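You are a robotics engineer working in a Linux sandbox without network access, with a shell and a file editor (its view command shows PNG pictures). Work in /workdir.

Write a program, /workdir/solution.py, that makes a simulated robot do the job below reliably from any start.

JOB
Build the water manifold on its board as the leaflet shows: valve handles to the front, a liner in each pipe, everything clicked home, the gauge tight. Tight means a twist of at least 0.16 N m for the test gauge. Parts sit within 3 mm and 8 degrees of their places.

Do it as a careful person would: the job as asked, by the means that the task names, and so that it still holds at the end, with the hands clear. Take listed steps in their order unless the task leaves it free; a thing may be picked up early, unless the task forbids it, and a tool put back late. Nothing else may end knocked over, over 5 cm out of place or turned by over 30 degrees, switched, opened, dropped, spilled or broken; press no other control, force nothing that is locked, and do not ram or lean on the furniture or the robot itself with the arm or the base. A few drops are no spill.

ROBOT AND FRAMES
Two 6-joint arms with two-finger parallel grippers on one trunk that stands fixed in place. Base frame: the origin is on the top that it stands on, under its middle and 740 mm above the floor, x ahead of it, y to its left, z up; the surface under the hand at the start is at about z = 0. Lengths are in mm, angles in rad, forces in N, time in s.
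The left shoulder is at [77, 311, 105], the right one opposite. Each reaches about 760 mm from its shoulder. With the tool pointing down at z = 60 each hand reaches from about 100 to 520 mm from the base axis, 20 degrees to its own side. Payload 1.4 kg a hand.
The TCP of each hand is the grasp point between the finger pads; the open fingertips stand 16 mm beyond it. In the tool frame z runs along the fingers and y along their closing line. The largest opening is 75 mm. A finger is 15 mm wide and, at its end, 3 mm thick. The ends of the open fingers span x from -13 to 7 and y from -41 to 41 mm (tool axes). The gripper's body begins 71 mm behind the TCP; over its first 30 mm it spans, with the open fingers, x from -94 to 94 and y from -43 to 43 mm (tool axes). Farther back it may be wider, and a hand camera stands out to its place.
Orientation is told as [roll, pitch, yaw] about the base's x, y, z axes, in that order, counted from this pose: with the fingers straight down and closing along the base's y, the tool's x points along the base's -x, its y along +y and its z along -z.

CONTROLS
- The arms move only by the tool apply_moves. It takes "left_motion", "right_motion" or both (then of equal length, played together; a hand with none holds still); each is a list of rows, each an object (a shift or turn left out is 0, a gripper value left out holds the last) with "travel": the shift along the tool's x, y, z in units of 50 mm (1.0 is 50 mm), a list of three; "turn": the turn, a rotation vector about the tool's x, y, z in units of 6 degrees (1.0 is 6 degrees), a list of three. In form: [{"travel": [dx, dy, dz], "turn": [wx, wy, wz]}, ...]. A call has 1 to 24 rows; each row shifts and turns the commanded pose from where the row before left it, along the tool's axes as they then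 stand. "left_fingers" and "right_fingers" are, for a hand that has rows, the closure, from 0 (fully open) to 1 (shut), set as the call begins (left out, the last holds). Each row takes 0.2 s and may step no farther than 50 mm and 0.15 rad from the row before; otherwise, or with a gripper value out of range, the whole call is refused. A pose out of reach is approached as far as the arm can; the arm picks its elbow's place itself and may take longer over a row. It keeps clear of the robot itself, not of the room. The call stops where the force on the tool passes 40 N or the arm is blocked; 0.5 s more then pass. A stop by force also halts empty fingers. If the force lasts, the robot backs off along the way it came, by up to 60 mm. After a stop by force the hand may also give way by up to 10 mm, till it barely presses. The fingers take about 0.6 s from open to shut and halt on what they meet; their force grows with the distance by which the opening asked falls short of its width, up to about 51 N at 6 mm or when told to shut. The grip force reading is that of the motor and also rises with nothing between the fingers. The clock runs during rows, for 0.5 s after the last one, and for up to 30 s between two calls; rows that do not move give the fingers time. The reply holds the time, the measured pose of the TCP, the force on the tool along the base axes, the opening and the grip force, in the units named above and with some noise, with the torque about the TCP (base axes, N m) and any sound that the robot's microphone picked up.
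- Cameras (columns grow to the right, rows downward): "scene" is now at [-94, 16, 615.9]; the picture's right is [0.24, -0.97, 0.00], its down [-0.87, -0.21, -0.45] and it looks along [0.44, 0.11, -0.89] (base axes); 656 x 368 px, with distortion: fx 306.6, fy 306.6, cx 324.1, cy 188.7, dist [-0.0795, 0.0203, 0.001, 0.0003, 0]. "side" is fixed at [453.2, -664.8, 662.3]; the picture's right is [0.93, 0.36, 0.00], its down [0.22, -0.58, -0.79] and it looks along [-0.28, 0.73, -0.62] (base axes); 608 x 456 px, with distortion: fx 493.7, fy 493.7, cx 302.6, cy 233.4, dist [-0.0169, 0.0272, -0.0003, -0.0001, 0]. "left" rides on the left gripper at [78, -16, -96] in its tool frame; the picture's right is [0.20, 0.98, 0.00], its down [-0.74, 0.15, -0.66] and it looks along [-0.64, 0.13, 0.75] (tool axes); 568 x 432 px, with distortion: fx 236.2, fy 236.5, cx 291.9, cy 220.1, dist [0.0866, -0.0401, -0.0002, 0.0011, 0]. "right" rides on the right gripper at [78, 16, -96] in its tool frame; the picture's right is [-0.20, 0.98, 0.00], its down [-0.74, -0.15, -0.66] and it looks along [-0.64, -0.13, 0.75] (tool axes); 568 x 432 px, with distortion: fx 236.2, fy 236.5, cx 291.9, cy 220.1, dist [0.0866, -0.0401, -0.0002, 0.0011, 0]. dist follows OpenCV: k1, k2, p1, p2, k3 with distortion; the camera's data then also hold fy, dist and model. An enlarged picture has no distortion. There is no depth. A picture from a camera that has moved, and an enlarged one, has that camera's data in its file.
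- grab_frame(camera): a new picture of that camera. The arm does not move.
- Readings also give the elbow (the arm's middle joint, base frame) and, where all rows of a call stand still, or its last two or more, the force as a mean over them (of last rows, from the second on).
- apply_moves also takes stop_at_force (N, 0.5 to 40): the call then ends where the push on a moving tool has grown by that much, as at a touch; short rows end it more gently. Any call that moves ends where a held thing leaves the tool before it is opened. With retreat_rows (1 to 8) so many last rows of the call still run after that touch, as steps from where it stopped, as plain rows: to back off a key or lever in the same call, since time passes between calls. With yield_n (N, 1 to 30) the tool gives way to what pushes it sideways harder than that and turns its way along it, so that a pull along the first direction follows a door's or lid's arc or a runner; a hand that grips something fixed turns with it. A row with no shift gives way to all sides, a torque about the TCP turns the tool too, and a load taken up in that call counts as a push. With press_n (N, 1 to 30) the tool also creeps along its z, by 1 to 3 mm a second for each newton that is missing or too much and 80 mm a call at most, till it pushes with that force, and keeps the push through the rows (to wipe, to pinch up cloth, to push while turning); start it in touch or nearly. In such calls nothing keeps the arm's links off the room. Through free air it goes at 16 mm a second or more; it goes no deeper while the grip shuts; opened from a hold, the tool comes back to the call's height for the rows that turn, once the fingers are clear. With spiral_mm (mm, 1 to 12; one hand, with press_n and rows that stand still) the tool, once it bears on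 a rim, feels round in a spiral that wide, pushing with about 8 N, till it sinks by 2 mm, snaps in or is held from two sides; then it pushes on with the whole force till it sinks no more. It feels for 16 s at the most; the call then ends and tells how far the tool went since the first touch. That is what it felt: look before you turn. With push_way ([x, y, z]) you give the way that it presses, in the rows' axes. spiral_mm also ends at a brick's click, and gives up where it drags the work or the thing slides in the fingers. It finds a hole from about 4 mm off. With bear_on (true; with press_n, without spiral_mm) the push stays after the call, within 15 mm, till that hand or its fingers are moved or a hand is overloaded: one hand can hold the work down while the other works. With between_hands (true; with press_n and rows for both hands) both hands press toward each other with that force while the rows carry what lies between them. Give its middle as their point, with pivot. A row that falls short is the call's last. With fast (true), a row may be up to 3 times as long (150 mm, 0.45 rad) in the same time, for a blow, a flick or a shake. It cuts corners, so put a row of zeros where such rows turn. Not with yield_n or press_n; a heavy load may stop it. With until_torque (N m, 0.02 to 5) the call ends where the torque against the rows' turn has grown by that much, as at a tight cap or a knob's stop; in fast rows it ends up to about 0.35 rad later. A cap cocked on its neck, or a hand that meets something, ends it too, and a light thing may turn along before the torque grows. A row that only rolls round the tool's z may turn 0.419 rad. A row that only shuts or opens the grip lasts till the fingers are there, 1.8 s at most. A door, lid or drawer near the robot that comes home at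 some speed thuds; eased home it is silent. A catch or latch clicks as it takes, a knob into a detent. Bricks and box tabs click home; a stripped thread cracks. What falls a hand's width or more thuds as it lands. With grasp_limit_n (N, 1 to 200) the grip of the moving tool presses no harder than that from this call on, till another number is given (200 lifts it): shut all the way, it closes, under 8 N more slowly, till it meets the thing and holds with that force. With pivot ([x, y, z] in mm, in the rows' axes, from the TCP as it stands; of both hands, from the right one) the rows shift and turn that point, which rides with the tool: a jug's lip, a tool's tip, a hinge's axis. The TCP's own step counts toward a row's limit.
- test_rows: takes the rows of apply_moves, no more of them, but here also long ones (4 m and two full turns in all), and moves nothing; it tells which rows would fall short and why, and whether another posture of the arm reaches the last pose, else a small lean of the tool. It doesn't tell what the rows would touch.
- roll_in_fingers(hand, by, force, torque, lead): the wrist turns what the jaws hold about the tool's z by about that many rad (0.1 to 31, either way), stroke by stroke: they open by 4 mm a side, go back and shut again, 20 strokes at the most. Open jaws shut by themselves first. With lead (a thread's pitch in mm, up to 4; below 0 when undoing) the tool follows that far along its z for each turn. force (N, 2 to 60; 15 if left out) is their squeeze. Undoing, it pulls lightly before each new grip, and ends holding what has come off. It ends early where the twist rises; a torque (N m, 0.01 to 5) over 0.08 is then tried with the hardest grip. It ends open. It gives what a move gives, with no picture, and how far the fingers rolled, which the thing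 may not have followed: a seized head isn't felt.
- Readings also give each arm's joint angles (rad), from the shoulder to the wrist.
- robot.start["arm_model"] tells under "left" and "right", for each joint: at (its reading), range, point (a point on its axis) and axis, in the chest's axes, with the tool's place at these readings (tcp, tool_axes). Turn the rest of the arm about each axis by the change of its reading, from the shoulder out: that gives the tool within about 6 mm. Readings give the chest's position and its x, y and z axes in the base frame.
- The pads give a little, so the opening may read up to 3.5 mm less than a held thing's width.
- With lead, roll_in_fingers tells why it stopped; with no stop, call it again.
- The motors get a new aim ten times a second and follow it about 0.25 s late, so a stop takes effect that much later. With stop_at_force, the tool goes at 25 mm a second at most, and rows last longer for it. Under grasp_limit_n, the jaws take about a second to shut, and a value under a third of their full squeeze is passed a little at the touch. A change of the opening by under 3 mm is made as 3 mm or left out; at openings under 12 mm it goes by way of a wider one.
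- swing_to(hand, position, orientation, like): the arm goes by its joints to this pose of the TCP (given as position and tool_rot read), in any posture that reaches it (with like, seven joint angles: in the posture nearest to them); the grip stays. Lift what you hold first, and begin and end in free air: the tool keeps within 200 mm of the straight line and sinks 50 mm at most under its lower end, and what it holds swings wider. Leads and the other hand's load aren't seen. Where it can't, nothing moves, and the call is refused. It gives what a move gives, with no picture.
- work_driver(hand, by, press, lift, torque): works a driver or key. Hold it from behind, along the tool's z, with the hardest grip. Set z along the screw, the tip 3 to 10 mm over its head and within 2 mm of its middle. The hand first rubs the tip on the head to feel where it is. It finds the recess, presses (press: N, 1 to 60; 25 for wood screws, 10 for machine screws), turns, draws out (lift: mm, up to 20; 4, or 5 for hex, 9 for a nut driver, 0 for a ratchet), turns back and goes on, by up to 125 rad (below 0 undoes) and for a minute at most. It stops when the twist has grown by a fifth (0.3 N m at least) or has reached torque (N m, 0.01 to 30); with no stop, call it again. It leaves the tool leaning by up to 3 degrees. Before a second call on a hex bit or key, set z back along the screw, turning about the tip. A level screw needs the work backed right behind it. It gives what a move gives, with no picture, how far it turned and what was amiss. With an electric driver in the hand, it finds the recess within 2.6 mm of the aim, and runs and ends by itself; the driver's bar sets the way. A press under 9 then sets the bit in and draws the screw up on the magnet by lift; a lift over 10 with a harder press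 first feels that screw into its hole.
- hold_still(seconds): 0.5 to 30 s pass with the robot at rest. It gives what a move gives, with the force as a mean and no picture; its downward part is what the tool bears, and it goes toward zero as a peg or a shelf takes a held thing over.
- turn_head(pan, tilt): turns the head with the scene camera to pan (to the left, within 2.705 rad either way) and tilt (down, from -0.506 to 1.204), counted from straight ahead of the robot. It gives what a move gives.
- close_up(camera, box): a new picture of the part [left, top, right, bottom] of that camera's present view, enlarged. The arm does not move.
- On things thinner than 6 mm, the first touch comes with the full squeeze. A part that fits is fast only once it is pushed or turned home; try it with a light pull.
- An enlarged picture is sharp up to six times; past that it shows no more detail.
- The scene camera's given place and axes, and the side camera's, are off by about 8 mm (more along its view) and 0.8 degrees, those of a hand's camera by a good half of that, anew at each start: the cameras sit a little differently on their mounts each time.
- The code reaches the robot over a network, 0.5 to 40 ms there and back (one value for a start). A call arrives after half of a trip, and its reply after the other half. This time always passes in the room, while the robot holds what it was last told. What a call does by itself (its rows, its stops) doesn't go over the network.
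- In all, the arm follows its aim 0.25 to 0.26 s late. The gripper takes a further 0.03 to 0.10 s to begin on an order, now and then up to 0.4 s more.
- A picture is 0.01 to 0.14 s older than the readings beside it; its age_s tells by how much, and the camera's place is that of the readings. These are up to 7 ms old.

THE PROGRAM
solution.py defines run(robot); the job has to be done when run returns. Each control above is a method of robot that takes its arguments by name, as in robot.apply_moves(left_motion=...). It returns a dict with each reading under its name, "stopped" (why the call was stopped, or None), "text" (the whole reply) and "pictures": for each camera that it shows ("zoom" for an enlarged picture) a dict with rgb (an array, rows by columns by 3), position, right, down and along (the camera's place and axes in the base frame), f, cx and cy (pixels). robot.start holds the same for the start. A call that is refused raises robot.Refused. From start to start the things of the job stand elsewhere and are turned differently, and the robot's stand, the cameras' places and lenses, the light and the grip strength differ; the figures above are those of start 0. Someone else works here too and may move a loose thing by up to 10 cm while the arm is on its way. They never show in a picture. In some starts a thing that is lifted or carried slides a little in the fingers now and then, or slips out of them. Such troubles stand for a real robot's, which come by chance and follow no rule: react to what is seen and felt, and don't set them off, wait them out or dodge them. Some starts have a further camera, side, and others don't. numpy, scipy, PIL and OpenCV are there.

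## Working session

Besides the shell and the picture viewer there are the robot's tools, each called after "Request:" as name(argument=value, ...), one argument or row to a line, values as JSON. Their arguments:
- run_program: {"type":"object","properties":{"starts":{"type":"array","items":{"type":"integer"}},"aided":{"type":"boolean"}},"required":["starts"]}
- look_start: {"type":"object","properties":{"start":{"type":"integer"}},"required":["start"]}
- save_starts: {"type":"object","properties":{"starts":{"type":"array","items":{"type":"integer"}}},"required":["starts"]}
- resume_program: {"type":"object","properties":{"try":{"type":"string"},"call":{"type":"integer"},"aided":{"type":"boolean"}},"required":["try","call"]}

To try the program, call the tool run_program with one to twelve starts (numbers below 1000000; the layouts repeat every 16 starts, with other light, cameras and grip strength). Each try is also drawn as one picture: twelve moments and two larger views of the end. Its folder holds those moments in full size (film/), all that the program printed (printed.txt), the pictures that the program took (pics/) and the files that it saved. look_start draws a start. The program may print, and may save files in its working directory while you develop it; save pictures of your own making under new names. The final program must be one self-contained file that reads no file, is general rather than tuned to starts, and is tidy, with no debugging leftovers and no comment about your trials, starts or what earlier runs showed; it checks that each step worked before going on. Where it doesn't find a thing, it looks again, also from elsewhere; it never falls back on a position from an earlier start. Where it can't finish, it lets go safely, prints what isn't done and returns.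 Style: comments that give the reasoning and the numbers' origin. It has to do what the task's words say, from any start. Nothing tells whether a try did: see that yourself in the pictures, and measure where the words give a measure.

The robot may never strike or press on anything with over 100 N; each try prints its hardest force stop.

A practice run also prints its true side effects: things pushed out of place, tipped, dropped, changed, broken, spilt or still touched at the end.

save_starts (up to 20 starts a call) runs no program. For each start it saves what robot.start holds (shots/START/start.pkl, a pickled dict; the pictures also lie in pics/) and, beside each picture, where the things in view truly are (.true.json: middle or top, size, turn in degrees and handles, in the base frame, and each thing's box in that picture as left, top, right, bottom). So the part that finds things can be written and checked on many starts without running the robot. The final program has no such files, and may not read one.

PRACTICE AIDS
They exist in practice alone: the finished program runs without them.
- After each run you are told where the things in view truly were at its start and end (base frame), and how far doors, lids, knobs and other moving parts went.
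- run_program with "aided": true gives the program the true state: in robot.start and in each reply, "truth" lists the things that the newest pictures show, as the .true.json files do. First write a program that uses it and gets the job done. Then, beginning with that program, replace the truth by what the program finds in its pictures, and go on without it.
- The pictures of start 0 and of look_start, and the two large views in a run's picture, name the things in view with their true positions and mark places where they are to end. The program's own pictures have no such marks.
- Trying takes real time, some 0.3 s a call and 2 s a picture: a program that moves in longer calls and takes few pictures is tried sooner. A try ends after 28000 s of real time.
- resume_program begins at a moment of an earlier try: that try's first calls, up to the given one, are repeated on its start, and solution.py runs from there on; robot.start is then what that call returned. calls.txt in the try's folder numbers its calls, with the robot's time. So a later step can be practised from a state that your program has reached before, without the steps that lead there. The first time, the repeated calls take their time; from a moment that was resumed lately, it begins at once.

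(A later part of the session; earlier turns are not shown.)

Request:
run_program(
  starts=[210,117,131,126],
)

```text
start 210: the program ran to its end; ended at 92 s after 51 calls; force stops 0; side effects: none; picture: runs/058_start210/film.png
truly, at the start (base frame, mm): brass manifold bar middle [354.0, 253.0, 26.0], turned -79.0 degrees; pipe liner middle [285.0, -77.0, 18.0], turned -90.0 degrees; pipe liner middle [285.0, -119.0, 18.0], turned -90.0 degrees; pipe liner middle [285.0, -161.0, 18.0], turned -90.0 degrees; pipe liner middle [285.0, -203.0, 18.0], turned -90.0 degrees; saddle clamp middle [266.0, 497.0, 9.0], turned -100.0 degrees; saddle clamp middle [372.0, 489.0, 9.0], turned -55.0 degrees; test gauge middle [390.0, 615.0, 31.0], turned -90.0 degrees; red ball valve middle [301.0, 551.0, 33.0], turned -70.0 degrees; blue ball valve middle [151.0, 536.0, 33.0], turned -126.0 degrees; white ball valve middle [192.0, 432.0, 33.0], turned -115.0 degrees; orange ball valve middle [121.0, 447.0, 33.0], turned -128.0 degrees; red pipe length middle [360.0, -119.0, 48.0], turned -90.0 degrees; blue pipe length middle [360.0, -203.0, 48.0], turned -90.0 degrees; white pipe length middle [360.0, -77.0, 48.0], turned -90.0 degrees; orange pipe length middle [360.0, -161.0, 48.0], turned -90.0 degrees
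truly, at the end (base frame, mm): brass manifold bar middle [255.0, 195.0, 56.0], turned -90.0 degrees; pipe liner middle [285.0, -77.0, 18.0], turned -90.0 degrees; pipe liner middle [285.0, -119.0, 18.0], turned -90.0 degrees; pipe liner middle [285.0, -161.0, 18.0], turned -90.0 degrees; pipe liner middle [285.0, -203.0, 18.0], turned -90.0 degrees; saddle clamp middle [266.0, 497.0, 9.0], turned -100.0 degrees; saddle clamp middle [372.0, 489.0, 9.0], turned -55.0 degrees; test gauge middle [390.0, 615.0, 31.0], turned -90.0 degrees; red ball valve middle [301.0, 551.0, 33.0], turned -70.0 degrees; blue ball valve middle [151.0, 536.0, 33.0], turned -126.0 degrees; white ball valve middle [192.0, 432.0, 33.0], turned -115.0 degrees; orange ball valve middle [121.0, 447.0, 33.0], turned -128.0 degrees; red pipe length middle [360.0, -119.0, 48.0], turned -90.0 degrees; blue pipe length middle [360.0, -203.0, 48.0], turned -90.0 degrees; white pipe length middle [360.0, -77.0, 48.0], turned -90.0 degrees; orange pipe length middle [360.0, -161.0, 48.0], turned -90.0 degrees

start 117: the program ran to its end; ended at 95 s after 53 calls; force stops 0; side effects: none; picture: runs/058_start117/film.png
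truly, at the start (base frame, mm): brass manifold bar middle [384.0, 190.0, 26.0], turned -98.0 degrees; pipe liner middle [285.0, -127.0, 18.0], turned -90.0 degrees; pipe liner middle [285.0, -169.0, 18.0], turned -90.0 degrees; pipe liner middle [285.0, -211.0, 18.0], turned -90.0 degrees; pipe liner middle [285.0, -253.0, 18.0], turned -90.0 degrees; saddle clamp middle [282.0, 461.0, 9.0], turned -63.0 degrees; saddle clamp middle [415.0, 403.0, 9.0], turned -103.0 degrees; test gauge middle [390.0, 565.0, 31.0], turned -90.0 degrees; red ball valve middle [306.0, 546.0, 33.0], turned -82.0 degrees; blue ball valve middle [225.0, 592.0, 33.0], turned -60.0 degrees; white ball valve middle [229.0, 362.0, 33.0], turned -90.0 degrees; orange ball valve middle [147.0, 418.0, 33.0], turned -56.0 degrees; red pipe length middle [360.0, -169.0, 48.0], turned -90.0 degrees; blue pipe length middle [360.0, -253.0, 48.0], turned -90.0 degrees; white pipe length middle [360.0, -127.0, 48.0], turned -90.0 degrees; orange pipe length middle [360.0, -211.0, 48.0], turned -90.0 degrees
truly, at the end (base frame, mm): brass manifold bar middle [255.0, 145.0, 56.0], turned -90.0 degrees; pipe liner middle [285.0, -127.0, 18.0], turned -90.0 degrees; pipe liner middle [285.0, -169.0, 18.0], turned -90.0 degrees; pipe liner middle [285.0, -211.0, 18.0], turned -90.0 degrees; pipe liner middle [285.0, -253.0, 18.0], turned -90.0 degrees; saddle clamp middle [282.0, 461.0, 9.0], turned -63.0 degrees; saddle clamp middle [415.0, 403.0, 9.0], turned -103.0 degrees; test gauge middle [390.0, 565.0, 31.0], turned -90.0 degrees; red ball valve middle [306.0, 546.0, 33.0], turned -82.0 degrees; blue ball valve middle [225.0, 592.0, 33.0], turned -60.0 degrees; white ball valve middle [229.0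, 362.0, 33.0], turned -90.0 degrees; orange ball valve middle [147.0, 418.0, 33.0], turned -56.0 degrees; red pipe length middle [360.0, -169.0, 48.0], turned -90.0 degrees; blue pipe length middle [360.0, -253.0, 48.0], turned -90.0 degrees; white pipe length middle [360.0, -127.0, 48.0], turned -90.0 degrees; orange pipe length middle [360.0, -211.0, 48.0], turned -90.0 degrees

start 131: the program ran to its end; ended at 107 s after 64 calls; force stops 0; side effects: none; picture: runs/058_start131/film.png
truly, at the start (base frame, mm): brass manifold bar middle [385.0, 190.0, 26.0], turned -99.0 degrees; pipe liner middle [285.0, -127.0, 18.0], turned -90.0 degrees; pipe liner middle [285.0, -169.0, 18.0], turned -90.0 degrees; pipe liner middle [285.0, -211.0, 18.0], turned -90.0 degrees; pipe liner middle [285.0, -253.0, 18.0], turned -90.0 degrees; saddle clamp middle [406.0, 471.0, 9.0], turned -104.0 degrees; saddle clamp middle [425.0, 405.0, 9.0], turned -65.0 degrees; test gauge middle [390.0, 565.0, 31.0], turned -90.0 degrees; red ball valve middle [175.0, 423.0, 33.0], turned -70.0 degrees; blue ball valve middle [241.0, 544.0, 33.0], turned -58.0 degrees; white ball valve middle [267.0, 380.0, 33.0], turned -74.0 degrees; orange ball valve middle [286.0, 439.0, 33.0], turned -98.0 degrees; red pipe length middle [360.0, -169.0, 48.0], turned -90.0 degrees; blue pipe length middle [360.0, -253.0, 48.0], turned -90.0 degrees; white pipe length middle [360.0, -127.0, 48.0], turned -90.0 degrees; orange pipe length middle [360.0, -211.0, 48.0], turned -90.0 degrees
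truly, at the end (base frame, mm): brass manifold bar middle [255.0, 145.0, 56.0], turned -90.0 degrees; pipe liner middle [285.0, -127.0, 18.0], turned -90.0 degrees; pipe liner middle [285.0, -169.0, 18.0], turned -90.0 degrees; pipe liner middle [285.0, -211.0, 18.0], turned -90.0 degrees; pipe liner middle [285.0, -253.0, 18.0], turned -90.0 degrees; saddle clamp middle [406.0, 471.0, 9.0], turned -104.0 degrees; saddle clamp middle [425.0, 405.0, 9.0], turned -65.0 degrees; test gauge middle [390.0, 565.0, 31.0], turned -90.0 degrees; red ball valve middle [175.0, 423.0, 33.0], turned -70.0 degrees; blue ball valve middle [241.0, 544.0, 33.0], turned -58.0 degrees; white ball valve middle [267.0, 380.0, 33.0], turned -74.0 degrees; orange ball valve middle [286.0, 439.0, 33.0], turned -98.0 degrees; red pipe length middle [360.0, -169.0, 48.0], turned -90.0 degrees; blue pipe length middle [360.0, -253.0, 48.0], turned -90.0 degrees; white pipe length middle [360.0, -127.0, 48.0], turned -90.0 degrees; orange pipe length middle [360.0, -211.0, 48.0], turned -90.0 degrees

start 126: the program ran to its end; ended at 105 s after 56 calls; force stops 0; side effects: none; picture: runs/058_start126/film.png
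truly, at the start (base frame, mm): brass manifold bar middle [377.0, -140.0, 26.0], turned -91.0 degrees; pipe liner middle [285.0, -427.0, 18.0], turned -90.0 degrees; pipe liner middle [285.0, -469.0, 18.0], turned -90.0 degrees; pipe liner middle [284.0, -511.0, 18.0], turned -89.0 degrees; pipe liner middle [285.0, -553.0, 18.0], turned -90.0 degrees; saddle clamp middle [271.0, 228.0, 9.0], turned -109.0 degrees; saddle clamp middle [286.0, 165.0, 9.0], turned -81.0 degrees; test gauge middle [390.0, 265.0, 31.0], turned -90.0 degrees; red ball valve middle [168.0, 90.0, 33.0], turned -72.0 degrees; blue ball valve middle [235.0, 295.0, 33.0], turned -68.0 degrees; white ball valve middle [168.0, 16.0, 33.0], turned -100.0 degrees; orange ball valve middle [294.0, 66.0, 33.0], turned -97.0 degrees; red pipe length middle [360.0, -469.0, 48.0], turned -90.0 degrees; blue pipe length middle [360.0, -553.0, 48.0], turned -90.0 degrees; white pipe length middle [360.0, -427.0, 48.0], turned -90.0 degrees; orange pipe length middle [360.0, -511.0, 48.0], turned -90.0 degrees
truly, at the end (base frame, mm): brass manifold bar middle [255.0, -155.0, 56.0], turned -90.0 degrees; pipe liner middle [285.0, -427.0, 18.0], turned -90.0 degrees; pipe liner middle [285.0, -469.0, 18.0], turned -90.0 degrees; pipe liner middle [284.0, -511.0, 18.0], turned -89.0 degrees; pipe liner middle [285.0, -553.0, 18.0], turned -90.0 degrees; saddle clamp middle [271.0, 228.0, 9.0], turned -109.0 degrees; saddle clamp middle [286.0, 165.0, 9.0], turned -81.0 degrees; test gauge middle [390.0, 265.0, 31.0], turned -90.0 degrees; red ball valve middle [168.0, 90.0, 33.0], turned -72.0 degrees; blue ball valve middle [235.0, 295.0, 33.0], turned -68.0 degrees; white ball valve middle [168.0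, 16.0, 33.0], turned -100.0 degrees; orange ball valve middle [294.0, 66.0, 33.0], turned -97.0 degrees; red pipe length middle [360.0, -469.0, 48.0], turned -90.0 degrees; blue pipe length middle [360.0, -553.0, 48.0], turned -90.0 degrees; white pipe length middle [360.0, -427.0, 48.0], turned -90.0 degrees; orange pipe length middle [360.0, -511.0, 48.0], turned -90.0 degrees
```

```bash
cd /workdir && cat mk.sh && diff -r src src_ctx14 | head -200
```

```text
#!/bin/bash
# mk.sh [dev file]: builds solution.py; with a dev file the harness is appended
cd /workdir; if [ -n "$1" ]; then cat src/*.py dev/harness.py dev/$1.py > solution.py; else cat src/*.py | grep -v "match.samples, match.hit" > solution.py; fi; python3 -m py_compile solution.py
diff -r src/g_find.py src_ctx14/g_find.py
392,393c392
<         # A loose bar has as many edges as the board, and would drag the camera along if it has been moved.
<         sound = self.settle(view, [other for other in self.in_sight(view, name) if other != 'bar' or other not in loose])
---
>         sound = self.settle(view, self.in_sight(view, name))
403,406c402
<                 # A weak match near the old place may be just one end of a part that has been moved farther.
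<                 searches = (self.search(other, [view], around(was[:2, 3], reach), least)
<                             for reach, least in ((25, (self.SURE + 0.1) * (other == name)), (130, 0)))
<                 if not any(searches) and other != name:
---
>                 if not any(self.search(other, [view], around(was[:2, 3], reach)) for reach in (25, 130)) and other != name:
419,440d414
< 
<     def count_stubs(self, hand):
<         """The bar's stubs repeat and look much like its port, so it also fits a picture whole stubs off, or end
<         for end. Of these poses the true one explains the most of the picture.
<         """
<         world, view = self.world, self.rig.view(hand)
<         pose, kept = world.pose('bar'), world.keep('bar')
< 
<         def evidence(guess):
<             """Each sample speaks for or against, counted from about half of what it gives where it is right."""
<             world.put('bar', 'table', guess, np.zeros(6))
<             samples = Samples(world, view, ['bar'], world.state)
<             return (np.sum(view.edge_nearness(samples.pixels, samples.normals, 2) - 0.3)
<                     + np.sum(view.look_up(view.colour_maps(1), samples.colours, samples.spots) - 0.4))
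< 
<         middle, pitch = STUB_Y['blue'], STUB_Y['red'] - STUB_Y['blue']
<         best = max((pose @ shift(y=middle + stubs * pitch) @ spin(2, turn) @ shift(y=-middle)
<                     for stubs in range(-2, 3) for turn in (0, np.pi)), key=evidence)
<         world.restore('bar', kept)
<         if not np.allclose(best, pose):
<             world.put('bar', 'table', best, (4, 4, 0.3, 0.002, 0.002, 0.02))
<             self.settle(view, self.in_sight(view, 'bar'))
diff -r src/i_job.py src_ctx14/i_job.py
95,96d94
<                 if name == 'bar' and world.things[name].parent == 'table':
<                     self.finder.count_stubs(move.hand)
173,174c171
<             # The bar's far end is judged less well. The gauge sinks only 5 mm, to its thread, and may look 3 mm too high.
<             if self.height(name) < mouth - {'bar': 4.5, 'gauge': 1}.get(name, 2.5):
---
>             if self.height(name) < mouth - (4.5 if name == 'bar' else 2.5):
```

```bash
cd /workdir && ls runs | tail -12 && for d in runs/058_*; do echo == $d; tail -n 25 $d/out.txt; done
```

```text
055_start210
055_start211
055_start212
055_start213
055_start214
055_start215
056_start210
057_start210
058_start117
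058_start126
058_start131
058_start210
== runs/058_start117
 19   53    fit left strain 1.7 bar 76/51/65
 20   53 stubs [0. 0. 0. 0. 0. 0.] [384. 193.  25.]
 20   53 plan bar left 0.97 pitch 0 board 
 27   62    fit left strain 0.7 bar 31/77/73
 27   62 picked bar width 25.8 hold [-0.  -0.3  0.4 -0.2 -0.1 -0.2]
 27   62 == checkpoint bar picked
 29   64    fit left strain 1.0 board 28/95/97
 29   64    fit left strain 0.3 bar 31/75/73
 29   64 sight off [ 2.2 -0.8 53.6  1.8  2.9 -3.8] hold [ 0.  -0.3  0.4 -0.2 -0.  -0.1] 
 34   68    fit left strain 0.9 board 27/96/97
 34   68    fit left strain 1.0 bar 32/74/75
 34   68 sight off [-0.6 -0.5 30.8 -3.1  1.6 -0.8] hold [ 0.1 -0.3  0.3 -0.2  0.  -0. ] 
 43   76    fit left strain 0.5 board 23/94/97
 43   76    fit left strain 1.4 bar 31/68/75
 43   76    fit left strain 2.6 bar 31/65/81
 43   76    fit left strain 3.0 bar 44/33/45
 43   76    fit left strain 2.3 bar 31/66/81
 43   76    fit left strain 5.0 bar 32/49/71
 43   76 sight off [  0.4   0.3  13.5 -19.6  -4.2  -1.7] hold [ 0.1 -0.5  0.1 -1.6 -0.1  0. ] 
 46   80 lowered off [ 0.2  0.5  0.4  5.6 -1.7 -1.3]
 51   85    fit left strain 2.8 board 36/85/97; bar 74/63/83
 51   85 HOME bar off [ 0.7 -0.1 -0.8 -6.5 -2.3 -0. ] 
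 51   85 == checkpoint bar done
 53   95 PRINT The manifold is built.
 53   95 END cpu 29
== runs/058_start126
 22   63    fit right strain 0.7 bar 92/53/62
 22   63    fit right strain 1.0 bar 91/48/53
 22   63    fit right strain 1.1 bar 74/62/71
 23   63 stubs [0. 0. 0. 0. 0. 0.] [ 374. -141.   25.]
 23   63 plan bar right 0.93 pitch 0 board 
 30   72    fit right strain 0.8 bar 32/83/85
 30   72 picked bar width 25.9 hold [-0.   0.2 -0.3  0.   0.1 -0.1]
 30   72 == checkpoint bar picked
 32   74    fit right strain 1.7 board 28/98/96; white valve 96/64/41; orange valve 8/91/79
 32   74    fit right strain 0.6 bar 33/85/87
 32   74 sight off [ 1.2 -1.1 54.8 -9.3 -0.9 -1. ] hold [ 0.   0.2 -0.4 -0.   0.1 -0.2] 
 34   75    fit right strain 1.2 board 29/98/97; white valve 42/58/32
 34   75    fit right strain 0.2 bar 33/78/88
 34   75 sight off [ 0.8  0.9 32.7 -2.3 -4.   4. ] hold [ 0.   0.3 -0.4 -0.   0.1 -0.2] 
 46   85    fit right strain 1.0 board 26/96/97; white valve 26/55/50
 46   85    fit right strain 2.1 bar 32/85/91
 46   85 sight off [ 0.1  0.3 12.8 35.6  0.4  1.2] hold [-0.   0.7 -0.4  1.9  0.   0.1] 
 49   89 lowered off [ 0.3 -0.6  0.5 -0.8 -5.9 -4.5]
 54   94    fit right strain 1.6 board 37/92/97; bar 64/65/93; white valve 49/34/20; orange valve 14/85/18
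 54   94    fit right strain 1.5 board 37/92/97; bar 64/65/93; orange valve 13/85/18
 54   94    fit right strain 0.6 white valve 51/33/20
 54   94 HOME bar off [ 0.1 -0.2  0.2  3.8 -0.9 -0. ] 
 54   94 == checkpoint bar done
 56  105 PRINT The manifold is built.
 56  105 END cpu 31
== runs/058_start131
 42   77    fit left strain 0.3 bar 35/70/82
 42   77    fit left strain 0.6 bar 35/71/82
 42   77    fit left strain 2.2 bar 35/71/82
 42   77    fit left strain 3.4 bar 36/70/82
 42   77 sight off [  0.6  -6.9  16.7 -43.8  -2.1   1.4] hold [ 0.1 -0.5  0.7 -1.  -0.3  0.1] 
 44   79    fit left strain 1.1 board 30/92/90; liner rack 7/73/45
 44   79    fit left strain 0.1 bar 36/71/81
 44   79    fit left strain 0.1 bar 36/72/80
 44   79    fit left strain 0.1 bar 36/72/80
 44   79    fit left strain 4.0 bar 33/40/49
 44   79    fit left strain 2.0 bar 36/72/80
 44   79 sight off [-0.3  0.3 30.7 -3.2  3.1  0.1] hold [ 0.1 -0.5  0.7 -1.1 -0.3  0.1] 
 54   88    fit left strain 0.6 board 25/96/97
 54   88    fit left strain 1.2 bar 36/71/82
 54   88    fit left strain 0.3 bar 36/69/83
 54   88    fit left strain 4.3 bar 38/54/68
 54   88    fit left strain 4.1 bar 38/46/76
 54   88    fit left strain 6.6 bar 38/45/75
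 54   88 sight off [  0.6   0.1  14.5 -15.2   4.6   1.3] hold [ 0.1 -0.8  0.5 -2.5 -0.3  0. ] 
 57   93 lowered off [-0.2  0.6  0.5  1.5  2.1 -0.3]
 62   97    fit left strain 3.2 board 40/81/92; bar 73/80/82; pipe rack 19/82/75; liner rack 40/90/82
 62   97 HOME bar off [ 0.9  0.4  0.  -5.5 -2.1  0. ] 
 62   97 == checkpoint bar done
 64  107 PRINT The manifold is built.
 64  107 END cpu 32
== runs/058_start210
 16   49    fit left strain 2.1 board 47/85/92
 16   49    fit left strain 0.8 bar 62/69/86
 16   49    fit left strain 1.2 bar 78/65/76
 16   49    fit left strain 0.7 bar 86/62/72
 16   49    fit left strain 0.7 bar 77/71/84
 17   49 stubs [ 0.  0. -0.  0.  0.  0.] [358. 249.  25.]
 17   49 plan bar left 0.97 pitch 0 board 
 24   58    fit left strain 0.6 bar 35/72/77
 24   58 picked bar width 25.8 hold [ 0.  -0.1  1.8  0.  -0.   0.1]
 24   58 == checkpoint bar picked
 26   61    fit left strain 1.1 board 26/97/97; liner rack 5/83/50
 26   61    fit left strain 0.3 bar 35/78/81
 26   61 sight off [ 1.4 -2.7 55.8 -4.4 -0.9  0.9] hold [ 0.  -0.2  1.7 -0.   0.   0.1] 
 29   63    fit left strain 0.9 board 29/96/96; liner rack 6/57/50
 29   63    fit left strain 0.3 bar 35/73/82
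 29   63 sight off [-0.6 -0.9 31.5 -2.4 -3.5  1.7] hold [ 0.1 -0.3  1.6 -0.1 -0.   0.1] 
 41   74    fit left strain 1.1 board 26/98/97
 41   74    fit left strain 1.3 bar 35/72/81
 41   74 sight off [  0.2   0.3  13.9 -19.7  -6.   -1.1] hold [ 0.  -0.3  1.7 -1.  -0.1  0. ] 
 44   77 lowered off [ 0.1  0.3  0.6  0.6 -6.4 -3.3]
 49   82    fit left strain 2.7 board 40/83/97; bar 73/80/85; pipe rack 20/70/75; liner rack 41/94/77
 49   82 HOME bar off [ 0.4  0.3  0.1 -4.1 -5.6 -0. ] 
 49   82 == checkpoint bar done
 51   92 PRINT The manifold is built.
 51   92 END cpu 28
```

```bash
cd /workdir && ./mk.sh && cp solution.py clean_059.py && rm -rf src_ctx15 && cp -r src src_ctx15 && wc solution.py && grep -n "open(\|import \|print(" solution.py && python3 -m pyflakes solution.py 2>&1 | head; tail -n 60 solution.py
```

```text
  2595  16902 139364 solution.py
8:from collections import namedtuple
9:from copy import copy
10:from itertools import groupby, islice
12:import cv2
13:import numpy as np
14:from scipy.sparse.csgraph import dijkstra
15:from scipy.spatial import ConvexHull
2525:                print(f'Trying again: {trouble}.')
2583:            print(f'While clearing up: {trouble}.')
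2591:        print(f'Stopping: {trouble}.')
2595:    print('Not fitted: ' + ', '.join(left) + '.' if left else 'The manifold is built.')
python3.13: No module named pyflakes
        world, rig = self.world, self.rig
        hand, grasp = self.planner.pushing(name)
        self.use(hand)
        above = self.planner.raised(hand, world.pose(name) @ grasp, GRIPS['hump'].depth + HOVER)
        rig.travel(hand, rig.reach(hand, above), 1)
        world.doubt(world.things[name].slot, (0, 0, 2, 0, 0, 0))
        view = rig.view(hand)
        self.finder.settle(view, self.finder.in_sight(view, name))
        rig.servo(hand, shift(z=6) @ world.pose(name) @ grasp, 1.5)
        rig.press(hand, world.pose(name) @ grasp, rig.snaps)
        rig.steer(hand, above, 12)

    def do_step(self, parts):
        """Fits the parts of one step. One that gives trouble waits, as its neighbours may be in its way."""
        for _ in range(len(parts) + 4):
            name, parent, seat = parts.pop(0)
            if self.fit(name, parent, seat):
                self.done.append(name)
            else:
                if not parts and self.world.things[name].parent == 'table':
                    self.finder.forget(name)    # it may have been mistaken
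                parts.append((name, parent, seat))
            # A sideways push on a tall part rolls the bar, which can lever a clamp off its catch.
            if self.rig.popped:
                self.rig.popped = False
                for clamp in (part for part in self.done if kind_of(part) == 'clamp'):
                    self.calmly(self.push_home, clamp)
            if not parts:
                return
        raise Trouble(f'the {parts[0][0]} could not be fitted')

    def build(self):
        self.finder.survey()
        for _, parts in groupby(steps(), lambda step: kind_of(step[0])):
            self.do_step(list(parts))

    def give_up(self):
        for name in [name for name, _, _ in steps() if self.holds(name)]:
            self.move = self.planner.rest(name, self.move)
            self.set_down(name)

    def calmly(self, action, *arguments):
        """Does what can be done of an action that only clears up."""
        try:
            if self.hand:
                action(*arguments)
        except self.troubles as trouble:
            print(f'While clearing up: {trouble}.')


def run(robot):
    job = Job(robot)
    try:
        job.build()
    except job.troubles as trouble:
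        print(f'Stopping: {trouble}.')
        job.calmly(job.give_up)
    job.calmly(job.use, None)
    left = [name for name, _, _ in steps() if name not in job.done]
    print('Not fitted: ' + ', '.join(left) + '.' if left else 'The manifold is built.')
```

Request:
run_program(
  starts=[216,217,218,219,220,221,222,223],
)

```text
start 216: the program ran to its end; ended at 1020 s after 756 calls; force stops 0; side effects: none; picture: runs/059_start216/film.png
truly, at the start (base frame, mm): brass manifold bar middle [357.0, 99.0, 26.0], turned -102.0 degrees; pipe liner middle [285.0, -127.0, 18.0], turned -90.0 degrees; pipe liner middle [285.0, -169.0, 18.0], turned -90.0 degrees; pipe liner middle [285.0, -211.0, 18.0], turned -90.0 degrees; pipe liner middle [285.0, -253.0, 18.0], turned -90.0 degrees; saddle clamp middle [463.0, 486.0, 9.0], turned -97.0 degrees; saddle clamp middle [364.0, 399.0, 9.0], turned -102.0 degrees; test gauge middle [390.0, 565.0, 31.0], turned -90.0 degrees; red ball valve middle [269.0, 488.0, 33.0], turned -95.0 degrees; blue ball valve middle [127.0, 488.0, 33.0], turned -69.0 degrees; white ball valve middle [269.0, 378.0, 33.0], turned -75.0 degrees; orange ball valve middle [142.0, 383.0, 33.0], turned -93.0 degrees; red pipe length middle [360.0, -169.0, 48.0], turned -90.0 degrees; blue pipe length middle [360.0, -253.0, 48.0], turned -90.0 degrees; white pipe length middle [360.0, -127.0, 48.0], turned -90.0 degrees; orange pipe length middle [360.0, -211.0, 48.0], turned -90.0 degrees
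truly, at the end (base frame, mm): brass manifold bar middle [255.0, 145.0, 56.0], turned -90.0 degrees; pipe liner middle [255.0, 197.0, 182.0], turned -65.0 degrees; pipe liner middle [255.0, 141.0, 182.0], turned -93.0 degrees; pipe liner middle [255.0, 85.0, 182.0], turned -75.0 degrees; pipe liner middle [255.0, 30.0, 182.0], turned -44.0 degrees; saddle clamp middle [255.0, -18.0, 65.0], turned -90.0 degrees; saddle clamp middle [255.0, 308.0, 65.0], turned -90.0 degrees; test gauge middle [255.0, 257.0, 81.0], turned 180.0 degrees; red ball valve middle [249.0, 197.0, 94.0], turned -90.0 degrees; blue ball valve middle [249.0, 141.0, 94.0], turned -90.0 degrees; white ball valve middle [249.0, 85.0, 94.0], turned -89.0 degrees; orange ball valve middle [249.0, 29.0, 94.0], turned -90.0 degrees; red pipe length middle [255.0, 197.0, 148.0], turned -44.0 degrees; blue pipe length middle [255.0, 141.0, 148.0], turned -45.0 degrees; white pipe length middle [255.0, 85.0, 148.0], turned -60.0 degrees; orange pipe length middle [255.0, 29.0, 148.0], turned -46.0 degrees
The manifold is built.

start 217: the program ran to its end; ended at 1071 s after 795 calls; force stops 0; side effects: none; picture: runs/059_start217/film.png
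truly, at the start (base frame, mm): brass manifold bar middle [350.0, -65.0, 26.0], turned -97.0 degrees; pipe liner middle [285.0, -327.0, 18.0], turned -90.0 degrees; pipe liner middle [285.0, -369.0, 18.0], turned -90.0 degrees; pipe liner middle [285.0, -411.0, 18.0], turned -90.0 degrees; pipe liner middle [285.0, -453.0, 18.0], turned -90.0 degrees; saddle clamp middle [278.0, 261.0, 9.0], turned -107.0 degrees; saddle clamp middle [371.0, 218.0, 9.0], turned -89.0 degrees; test gauge middle [390.0, 365.0, 31.0], turned -90.0 degrees; red ball valve middle [281.0, 346.0, 33.0], turned -106.0 degrees; blue ball valve middle [210.0, 360.0, 33.0], turned -50.0 degrees; white ball valve middle [327.0, 159.0, 33.0], turned -87.0 degrees; orange ball valve middle [166.0, 263.0, 33.0], turned -62.0 degrees; red pipe length middle [360.0, -369.0, 48.0], turned -90.0 degrees; blue pipe length middle [360.0, -453.0, 48.0], turned -90.0 degrees; white pipe length middle [360.0, -327.0, 48.0], turned -90.0 degrees; orange pipe length middle [360.0, -411.0, 48.0], turned -90.0 degrees
truly, at the end (base frame, mm): brass manifold bar middle [255.0, -55.0, 56.0], turned -90.0 degrees; pipe liner middle [255.0, -2.0, 182.0], turned -29.0 degrees; pipe liner middle [255.0, -59.0, 182.0], turned -29.0 degrees; pipe liner middle [255.0, -115.0, 182.0], turned -23.0 degrees; pipe liner middle [255.0, -171.0, 182.0], turned -30.0 degrees; saddle clamp middle [255.0, 108.0, 65.0], turned -90.0 degrees; saddle clamp middle [255.0, -218.0, 65.0], turned 90.0 degrees; test gauge middle [255.0, 57.0, 81.0], turned -165.0 degrees; red ball valve middle [249.0, -3.0, 94.0], turned -91.0 degrees; blue ball valve middle [249.0, -59.0, 94.0], turned -90.0 degrees; white ball valve middle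 [249.0, -115.0, 94.0], turned -90.0 degrees; orange ball valve middle [249.0, -171.0, 94.0], turned -90.0 degrees; red pipe length middle [255.0, -3.0, 148.0], turned 60.0 degrees; blue pipe length middle [255.0, -59.0, 148.0], turned 30.0 degrees; white pipe length middle [255.0, -115.0, 148.0], turned -60.0 degrees; orange pipe length middle [255.0, -171.0, 148.0], turned -45.0 degrees
The manifold is built.

start 218: the program ran to its end; ended at 1050 s after 855 calls; force stops 0; side effects: none; picture: runs/059_start218/film.png
truly, at the start (base frame, mm): brass manifold bar middle [374.0, 152.0, 26.0], turned -103.0 degrees; pipe liner middle [285.0, -127.0, 18.0], turned -90.0 degrees; pipe liner middle [285.0, -169.0, 18.0], turned -90.0 degrees; pipe liner middle [285.0, -211.0, 18.0], turned -90.0 degrees; pipe liner middle [285.0, -253.0, 18.0], turned -90.0 degrees; saddle clamp middle [408.0, 464.0, 9.0], turned -111.0 degrees; saddle clamp middle [451.0, 386.0, 9.0], turned -68.0 degrees; test gauge middle [390.0, 565.0, 31.0], turned -90.0 degrees; red ball valve middle [172.0, 382.0, 33.0], turned -125.0 degrees; blue ball valve middle [138.0, 561.0, 33.0], turned -73.0 degrees; white ball valve middle [266.0, 406.0, 33.0], turned -70.0 degrees; orange ball valve middle [270.0, 507.0, 33.0], turned -124.0 degrees; red pipe length middle [360.0, -169.0, 48.0], turned -90.0 degrees; blue pipe length middle [360.0, -253.0, 48.0], turned -90.0 degrees; white pipe length middle [360.0, -127.0, 48.0], turned -90.0 degrees; orange pipe length middle [360.0, -211.0, 48.0], turned -90.0 degrees
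truly, at the end (base frame, mm): brass manifold bar middle [255.0, 145.0, 56.0], turned -90.0 degrees; pipe liner middle [255.0, 197.0, 182.0], turned -68.0 degrees; pipe liner middle [255.0, 141.0, 182.0], turned -73.0 degrees; pipe liner middle [255.0, 84.0, 182.0], turned -61.0 degrees; pipe liner middle [255.0, 29.0, 182.0], turned -60.0 degrees; saddle clamp middle [255.0, 308.0, 65.0], turned -90.0 degrees; saddle clamp middle [255.0, -18.0, 65.0], turned -90.0 degrees; test gauge middle [255.0, 257.0, 81.0], turned 180.0 degrees; red ball valve middle [249.0, 197.0, 94.0], turned -90.0 degrees; blue ball valve middle [249.0, 141.0, 94.0], turned -89.0 degrees; white ball valve middle [249.0, 85.0, 94.0], turned -90.0 degrees; orange ball valve middle [249.0, 29.0, 94.0], turned -89.0 degrees; red pipe length middle [255.0, 197.0, 148.0], turned -44.0 degrees; blue pipe length middle [255.0, 141.0, 148.0], turned -45.0 degrees; white pipe length middle [255.0, 85.0, 148.0], turned -60.0 degrees; orange pipe length middle [255.0, 29.0, 148.0], turned -44.0 degrees
The manifold is built.

start 219: the program ran to its end; ended at 1038 s after 811 calls; force stops 0; side effects: none; picture: runs/059_start219/film.png
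truly, at the start (base frame, mm): brass manifold bar middle [360.0, 89.0, 26.0], turned -93.0 degrees; pipe liner middle [285.0, -127.0, 18.0], turned -90.0 degrees; pipe liner middle [285.0, -169.0, 18.0], turned -90.0 degrees; pipe liner middle [285.0, -211.0, 18.0], turned -90.0 degrees; pipe liner middle [285.0, -253.0, 18.0], turned -90.0 degrees; saddle clamp middle [402.0, 483.0, 9.0], turned -73.0 degrees; saddle clamp middle [449.0, 382.0, 9.0], turned -60.0 degrees; test gauge middle [390.0, 565.0, 31.0], turned -90.0 degrees; red ball valve middle [211.0, 382.0, 33.0], turned -113.0 degrees; blue ball valve middle [193.0, 556.0, 33.0], turned -104.0 degrees; white ball valve middle [366.0, 347.0, 33.0], turned -80.0 degrees; orange ball valve middle [256.0, 451.0, 33.0], turned -78.0 degrees; red pipe length middle [360.0, -169.0, 48.0], turned -90.0 degrees; blue pipe length middle [360.0, -253.0, 48.0], turned -90.0 degrees; white pipe length middle [360.0, -127.0, 48.0], turned -90.0 degrees; orange pipe length middle [360.0, -211.0, 48.0], turned -90.0 degrees
truly, at the end (base frame, mm): brass manifold bar middle [255.0, 145.0, 56.0], turned -90.0 degrees; pipe liner middle [255.0, 197.0, 182.0], turned -76.0 degrees; pipe liner middle [255.0, 141.0, 182.0], turned -71.0 degrees; pipe liner middle [255.0, 84.0, 182.0], turned -90.0 degrees; pipe liner middle [255.0, 29.0, 182.0], turned -50.0 degrees; saddle clamp middle [255.0, 308.0, 65.0], turned -90.0 degrees; saddle clamp middle [255.0, -18.0, 65.0], turned -90.0 degrees; test gauge middle [255.0, 257.0, 81.0], turned 179.0 degrees; red ball valve middle [249.0, 197.0, 94.0], turned -90.0 degrees; blue ball valve middle [249.0, 141.0, 94.0], turned -90.0 degrees; white ball valve middle [249.0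, 85.0, 94.0], turned -90.0 degrees; orange ball valve middle [249.0, 29.0, 94.0], turned -89.0 degrees; red pipe length middle [255.0, 197.0, 148.0], turned -44.0 degrees; blue pipe length middle [255.0, 141.0, 148.0], turned -45.0 degrees; white pipe length middle [255.0, 84.0, 148.0], turned -60.0 degrees; orange pipe length middle [255.0, 29.0, 148.0], turned -44.0 degrees
Trying again: the left arm was stopped.
The manifold is built.

start 220: the program ran to its end; ended at 985 s after 753 calls; force stops 0; side effects: none; picture: runs/059_start220/film.png
truly, at the start (base frame, mm): brass manifold bar middle [386.0, 179.0, 26.0], turned -86.0 degrees; pipe liner middle [285.0, -127.0, 18.0], turned -90.0 degrees; pipe liner middle [285.0, -169.0, 18.0], turned -90.0 degrees; pipe liner middle [285.0, -211.0, 18.0], turned -90.0 degrees; pipe liner middle [285.0, -253.0, 18.0], turned -90.0 degrees; saddle clamp middle [264.0, 443.0, 9.0], turned -81.0 degrees; saddle clamp middle [380.0, 391.0, 9.0], turned -79.0 degrees; test gauge middle [390.0, 565.0, 31.0], turned -90.0 degrees; red ball valve middle [317.0, 542.0, 33.0], turned -87.0 degrees; blue ball valve middle [155.0, 575.0, 33.0], turned -97.0 degrees; white ball valve middle [283.0, 371.0, 33.0], turned -102.0 degrees; orange ball valve middle [138.0, 343.0, 33.0], turned -66.0 degrees; red pipe length middle [360.0, -169.0, 48.0], turned -90.0 degrees; blue pipe length middle [360.0, -253.0, 48.0], turned -90.0 degrees; white pipe length middle [360.0, -127.0, 48.0], turned -90.0 degrees; orange pipe length middle [360.0, -211.0, 48.0], turned -90.0 degrees
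truly, at the end (base frame, mm): brass manifold bar middle [255.0, 145.0, 56.0], turned -90.0 degrees; pipe liner middle [255.0, 197.0, 182.0], turned -60.0 degrees; pipe liner middle [255.0, 142.0, 182.0], turned -48.0 degrees; pipe liner middle [254.0, 86.0, 182.0], turned -72.0 degrees; pipe liner middle [255.0, 30.0, 182.0], turned -45.0 degrees; saddle clamp middle [255.0, -18.0, 65.0], turned -90.0 degrees; saddle clamp middle [255.0, 308.0, 65.0], turned -90.0 degrees; test gauge middle [255.0, 257.0, 81.0], turned -105.0 degrees; red ball valve middle [249.0, 197.0, 94.0], turned -90.0 degrees; blue ball valve middle [249.0, 142.0, 94.0], turned -90.0 degrees; white ball valve middle [249.0, 85.0, 94.0], turned -90.0 degrees; orange ball valve middle [249.0, 30.0, 94.0], turned -90.0 degrees; red pipe length middle [255.0, 197.0, 148.0], turned -60.0 degrees; blue pipe length middle [255.0, 142.0, 148.0], turned -45.0 degrees; white pipe length middle [255.0, 85.0, 148.0], turned -60.0 degrees; orange pipe length middle [255.0, 30.0, 148.0], turned -45.0 degrees
The manifold is built.

start 221: the program ran to its end; ended at 991 s after 746 calls; force stops 0; side effects: none; picture: runs/059_start221/film.png
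truly, at the start (base frame, mm): brass manifold bar middle [398.0, 96.0, 26.0], turned -94.0 degrees; pipe liner middle [285.0, -127.0, 18.0], turned -90.0 degrees; pipe liner middle [285.0, -169.0, 18.0], turned -90.0 degrees; pipe liner middle [285.0, -211.0, 18.0], turned -90.0 degrees; pipe liner middle [285.0, -253.0, 18.0], turned -90.0 degrees; saddle clamp middle [242.0, 529.0, 9.0], turned -79.0 degrees; saddle clamp middle [365.0, 454.0, 9.0], turned -69.0 degrees; test gauge middle [390.0, 565.0, 31.0], turned -90.0 degrees; red ball valve middle [310.0, 529.0, 33.0], turned -78.0 degrees; blue ball valve middle [195.0, 419.0, 33.0], turned -122.0 degrees; white ball valve middle [371.0, 347.0, 33.0], turned -77.0 degrees; orange ball valve middle [289.0, 401.0, 33.0], turned -117.0 degrees; red pipe length middle [360.0, -169.0, 48.0], turned -90.0 degrees; blue pipe length middle [360.0, -253.0, 48.0], turned -90.0 degrees; white pipe length middle [360.0, -127.0, 48.0], turned -90.0 degrees; orange pipe length middle [360.0, -211.0, 48.0], turned -90.0 degrees
truly, at the end (base frame, mm): brass manifold bar middle [255.0, 145.0, 56.0], turned -90.0 degrees; pipe liner middle [255.0, 196.0, 182.0], turned -75.0 degrees; pipe liner middle [255.0, 140.0, 182.0], turned -75.0 degrees; pipe liner middle [255.0, 84.0, 182.0], turned -89.0 degrees; pipe liner middle [255.0, 29.0, 182.0], turned -46.0 degrees; saddle clamp middle [255.0, 308.0, 65.0], turned -90.0 degrees; saddle clamp middle [255.0, -18.0, 65.0], turned -90.0 degrees; test gauge middle [255.0, 257.0, 81.0], turned -165.0 degrees; red ball valve middle [249.0, 197.0, 94.0], turned -90.0 degrees; blue ball valve middle [249.0, 141.0, 94.0], turned -90.0 degrees; white ball valve middle [249.0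, 85.0, 94.0], turned -90.0 degrees; orange ball valve middle [249.0, 29.0, 94.0], turned -90.0 degrees; red pipe length middle [255.0, 197.0, 148.0], turned -42.0 degrees; blue pipe length middle [255.0, 140.0, 148.0], turned -45.0 degrees; white pipe length middle [255.0, 84.0, 148.0], turned -60.0 degrees; orange pipe length middle [255.0, 29.0, 148.0], turned -46.0 degrees
Trying again: the left arm has no free way.
The manifold is built.

start 222: the program ran to its end; ended at 1467 s after 1106 calls; force stops 0; side effects: none; picture: runs/059_start222/film.png
truly, at the start (base frame, mm): brass manifold bar middle [377.0, -140.0, 26.0], turned -91.0 degrees; pipe liner middle [285.0, -427.0, 18.0], turned -90.0 degrees; pipe liner middle [285.0, -469.0, 18.0], turned -90.0 degrees; pipe liner middle [284.0, -511.0, 18.0], turned -89.0 degrees; pipe liner middle [285.0, -553.0, 18.0], turned -90.0 degrees; saddle clamp middle [271.0, 228.0, 9.0], turned -109.0 degrees; saddle clamp middle [286.0, 165.0, 9.0], turned -81.0 degrees; test gauge middle [390.0, 265.0, 31.0], turned -90.0 degrees; red ball valve middle [168.0, 90.0, 33.0], turned -72.0 degrees; blue ball valve middle [235.0, 295.0, 33.0], turned -68.0 degrees; white ball valve middle [168.0, 16.0, 33.0], turned -100.0 degrees; orange ball valve middle [294.0, 66.0, 33.0], turned -97.0 degrees; red pipe length middle [360.0, -469.0, 48.0], turned -90.0 degrees; blue pipe length middle [360.0, -553.0, 48.0], turned -90.0 degrees; white pipe length middle [360.0, -427.0, 48.0], turned -90.0 degrees; orange pipe length middle [360.0, -511.0, 48.0], turned -90.0 degrees
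truly, at the end (base frame, mm): brass manifold bar middle [255.0, -155.0, 56.0], turned -90.0 degrees; pipe liner middle [255.0, -103.0, 182.0], turned -12.0 degrees; pipe liner middle [255.0, -159.0, 182.0], turned -32.0 degrees; pipe liner middle [255.0, -215.0, 182.0], turned -13.0 degrees; pipe liner middle [255.0, -271.0, 182.0], turned -61.0 degrees; saddle clamp middle [255.0, 8.0, 65.0], turned -90.0 degrees; saddle clamp middle [255.0, -318.0, 65.0], turned 90.0 degrees; test gauge middle [255.0, -43.0, 81.0], turned -45.0 degrees; red ball valve middle [249.0, -103.0, 94.0], turned -90.0 degrees; blue ball valve middle [249.0, -158.0, 94.0], turned -90.0 degrees; white ball valve middle [249.0, -214.0, 94.0], turned -91.0 degrees; orange ball valve middle [249.0, -270.0, 94.0], turned -91.0 degrees; red pipe length middle [255.0, -103.0, 148.0], turned 46.0 degrees; blue pipe length middle [255.0, -159.0, 148.0], turned 0.0 degrees; white pipe length middle [255.0, -215.0, 148.0], turned -61.0 degrees; orange pipe length middle [255.0, -271.0, 148.0], turned -45.0 degrees
Trying again: the fingers did not close on the red cap.
Trying again: the right arm was stopped.
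Trying again: the right arm was stopped.
Trying again: the right arm was stopped.
Trying again: the right arm was stopped.
Trying again: the right arm was stopped.
Trying again: the right arm was stopped.
Trying again: the right arm was stopped.
Trying again: the right arm was stopped.
Trying again: the blue cap is not to be found.
Trying again: the right arm was stopped.
The manifold is built.

start 223: the program ran to its end; ended at 1074 s after 803 calls; force stops 0; side effects: none; picture: runs/059_start223/film.png
truly, at the start (base frame, mm): brass manifold bar middle [368.0, -61.0, 26.0], turned -82.0 degrees; pipe liner middle [285.0, -327.0, 18.0], turned -90.0 degrees; pipe liner middle [285.0, -369.0, 18.0], turned -90.0 degrees; pipe liner middle [285.0, -411.0, 18.0], turned -90.0 degrees; pipe liner middle [285.0, -453.0, 18.0], turned -90.0 degrees; saddle clamp middle [441.0, 279.0, 9.0], turned -90.0 degrees; saddle clamp middle [376.0, 217.0, 9.0], turned -106.0 degrees; test gauge middle [390.0, 365.0, 31.0], turned -90.0 degrees; red ball valve middle [271.0, 307.0, 33.0], turned -69.0 degrees; blue ball valve middle [131.0, 240.0, 33.0], turned -65.0 degrees; white ball valve middle [323.0, 160.0, 33.0], turned -82.0 degrees; orange ball valve middle [143.0, 296.0, 33.0], turned -67.0 degrees; red pipe length middle [360.0, -369.0, 48.0], turned -90.0 degrees; blue pipe length middle [360.0, -453.0, 48.0], turned -90.0 degrees; white pipe length middle [360.0, -327.0, 48.0], turned -90.0 degrees; orange pipe length middle [360.0, -411.0, 48.0], turned -90.0 degrees
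truly, at the end (base frame, mm): brass manifold bar middle [255.0, -55.0, 56.0], turned -90.0 degrees; pipe liner middle [255.0, -2.0, 182.0], turned -26.0 degrees; pipe liner middle [255.0, -59.0, 182.0], turned -29.0 degrees; pipe liner middle [255.0, -115.0, 182.0], turned -14.0 degrees; pipe liner middle [255.0, -171.0, 182.0], turned -28.0 degrees; saddle clamp middle [255.0, 108.0, 65.0], turned -90.0 degrees; saddle clamp middle [255.0, -218.0, 65.0], turned 90.0 degrees; test gauge middle [255.0, 57.0, 81.0], turned -165.0 degrees; red ball valve middle [249.0, -3.0, 94.0], turned -91.0 degrees; blue ball valve middle [249.0, -59.0, 94.0], turned -89.0 degrees; white ball valve middle [249.0, -115.0, 94.0], turned -90.0 degrees; orange ball valve middle [249.0, -171.0, 94.0], turned -88.0 degrees; red pipe length middle [255.0, -3.0, 148.0], turned 62.0 degrees; blue pipe length middle [255.0, -59.0, 148.0], turned 31.0 degrees; white pipe length middle [255.0, -115.0, 148.0], turned -44.0 degrees; orange pipe length middle [255.0, -171.0, 148.0], turned -43.0 degrees
The manifold is built.
```

```bash
cd /workdir && cat dev/ends.py && python3 dev/ends.py 059_start216 059_start217 059_start218 059_start219 059_start220 059_start221 059_start222 059_start223 && ls runs/059_start222 && cat runs/059_start222/printed.txt && sed -n 1,5p runs/059_start222/calls.txt
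```

```text
# ends.py RUN_startN ...: the last moment of each try, side by side
import sys,glob
from PIL import Image, ImageDraw
S=sys.argv[1:]; W,H=640,360
sheet=Image.new('RGB',(2*W,H*((len(S)+1)//2)))
for i,s in enumerate(S):
    im=Image.open(sorted(glob.glob(f'/workdir/runs/{s}/film/*'))[-1]).convert('RGB'); w,h=im.size
    im=im.crop((w*.2,h*.2,w*.85,h*.85)).resize((W,H),Image.LANCZOS)
    ImageDraw.Draw(im).text((5,5),s,fill='red'); sheet.paste(im,(i%2*W,i//2*H))
sheet.save('/workdir/tmp_a.png')
calls.txt
film
film.png
pics
printed.txt
solution.py
Trying again: the fingers did not close on the red cap.
Trying again: the right arm was stopped.
Trying again: the right arm was stopped.
Trying again: the right arm was stopped.
Trying again: the right arm was stopped.
Trying again: the right arm was stopped.
Trying again: the right arm was stopped.
Trying again: the right arm was stopped.
Trying again: the right arm was stopped.
Trying again: the blue cap is not to be found.
Trying again: the right arm was stopped.
The manifold is built.
1 5.7 s apply_moves
2 8.6 s apply_moves
3 14.1 s apply_moves
4 15.9 s apply_moves
5 15.9 s grab_frame
```

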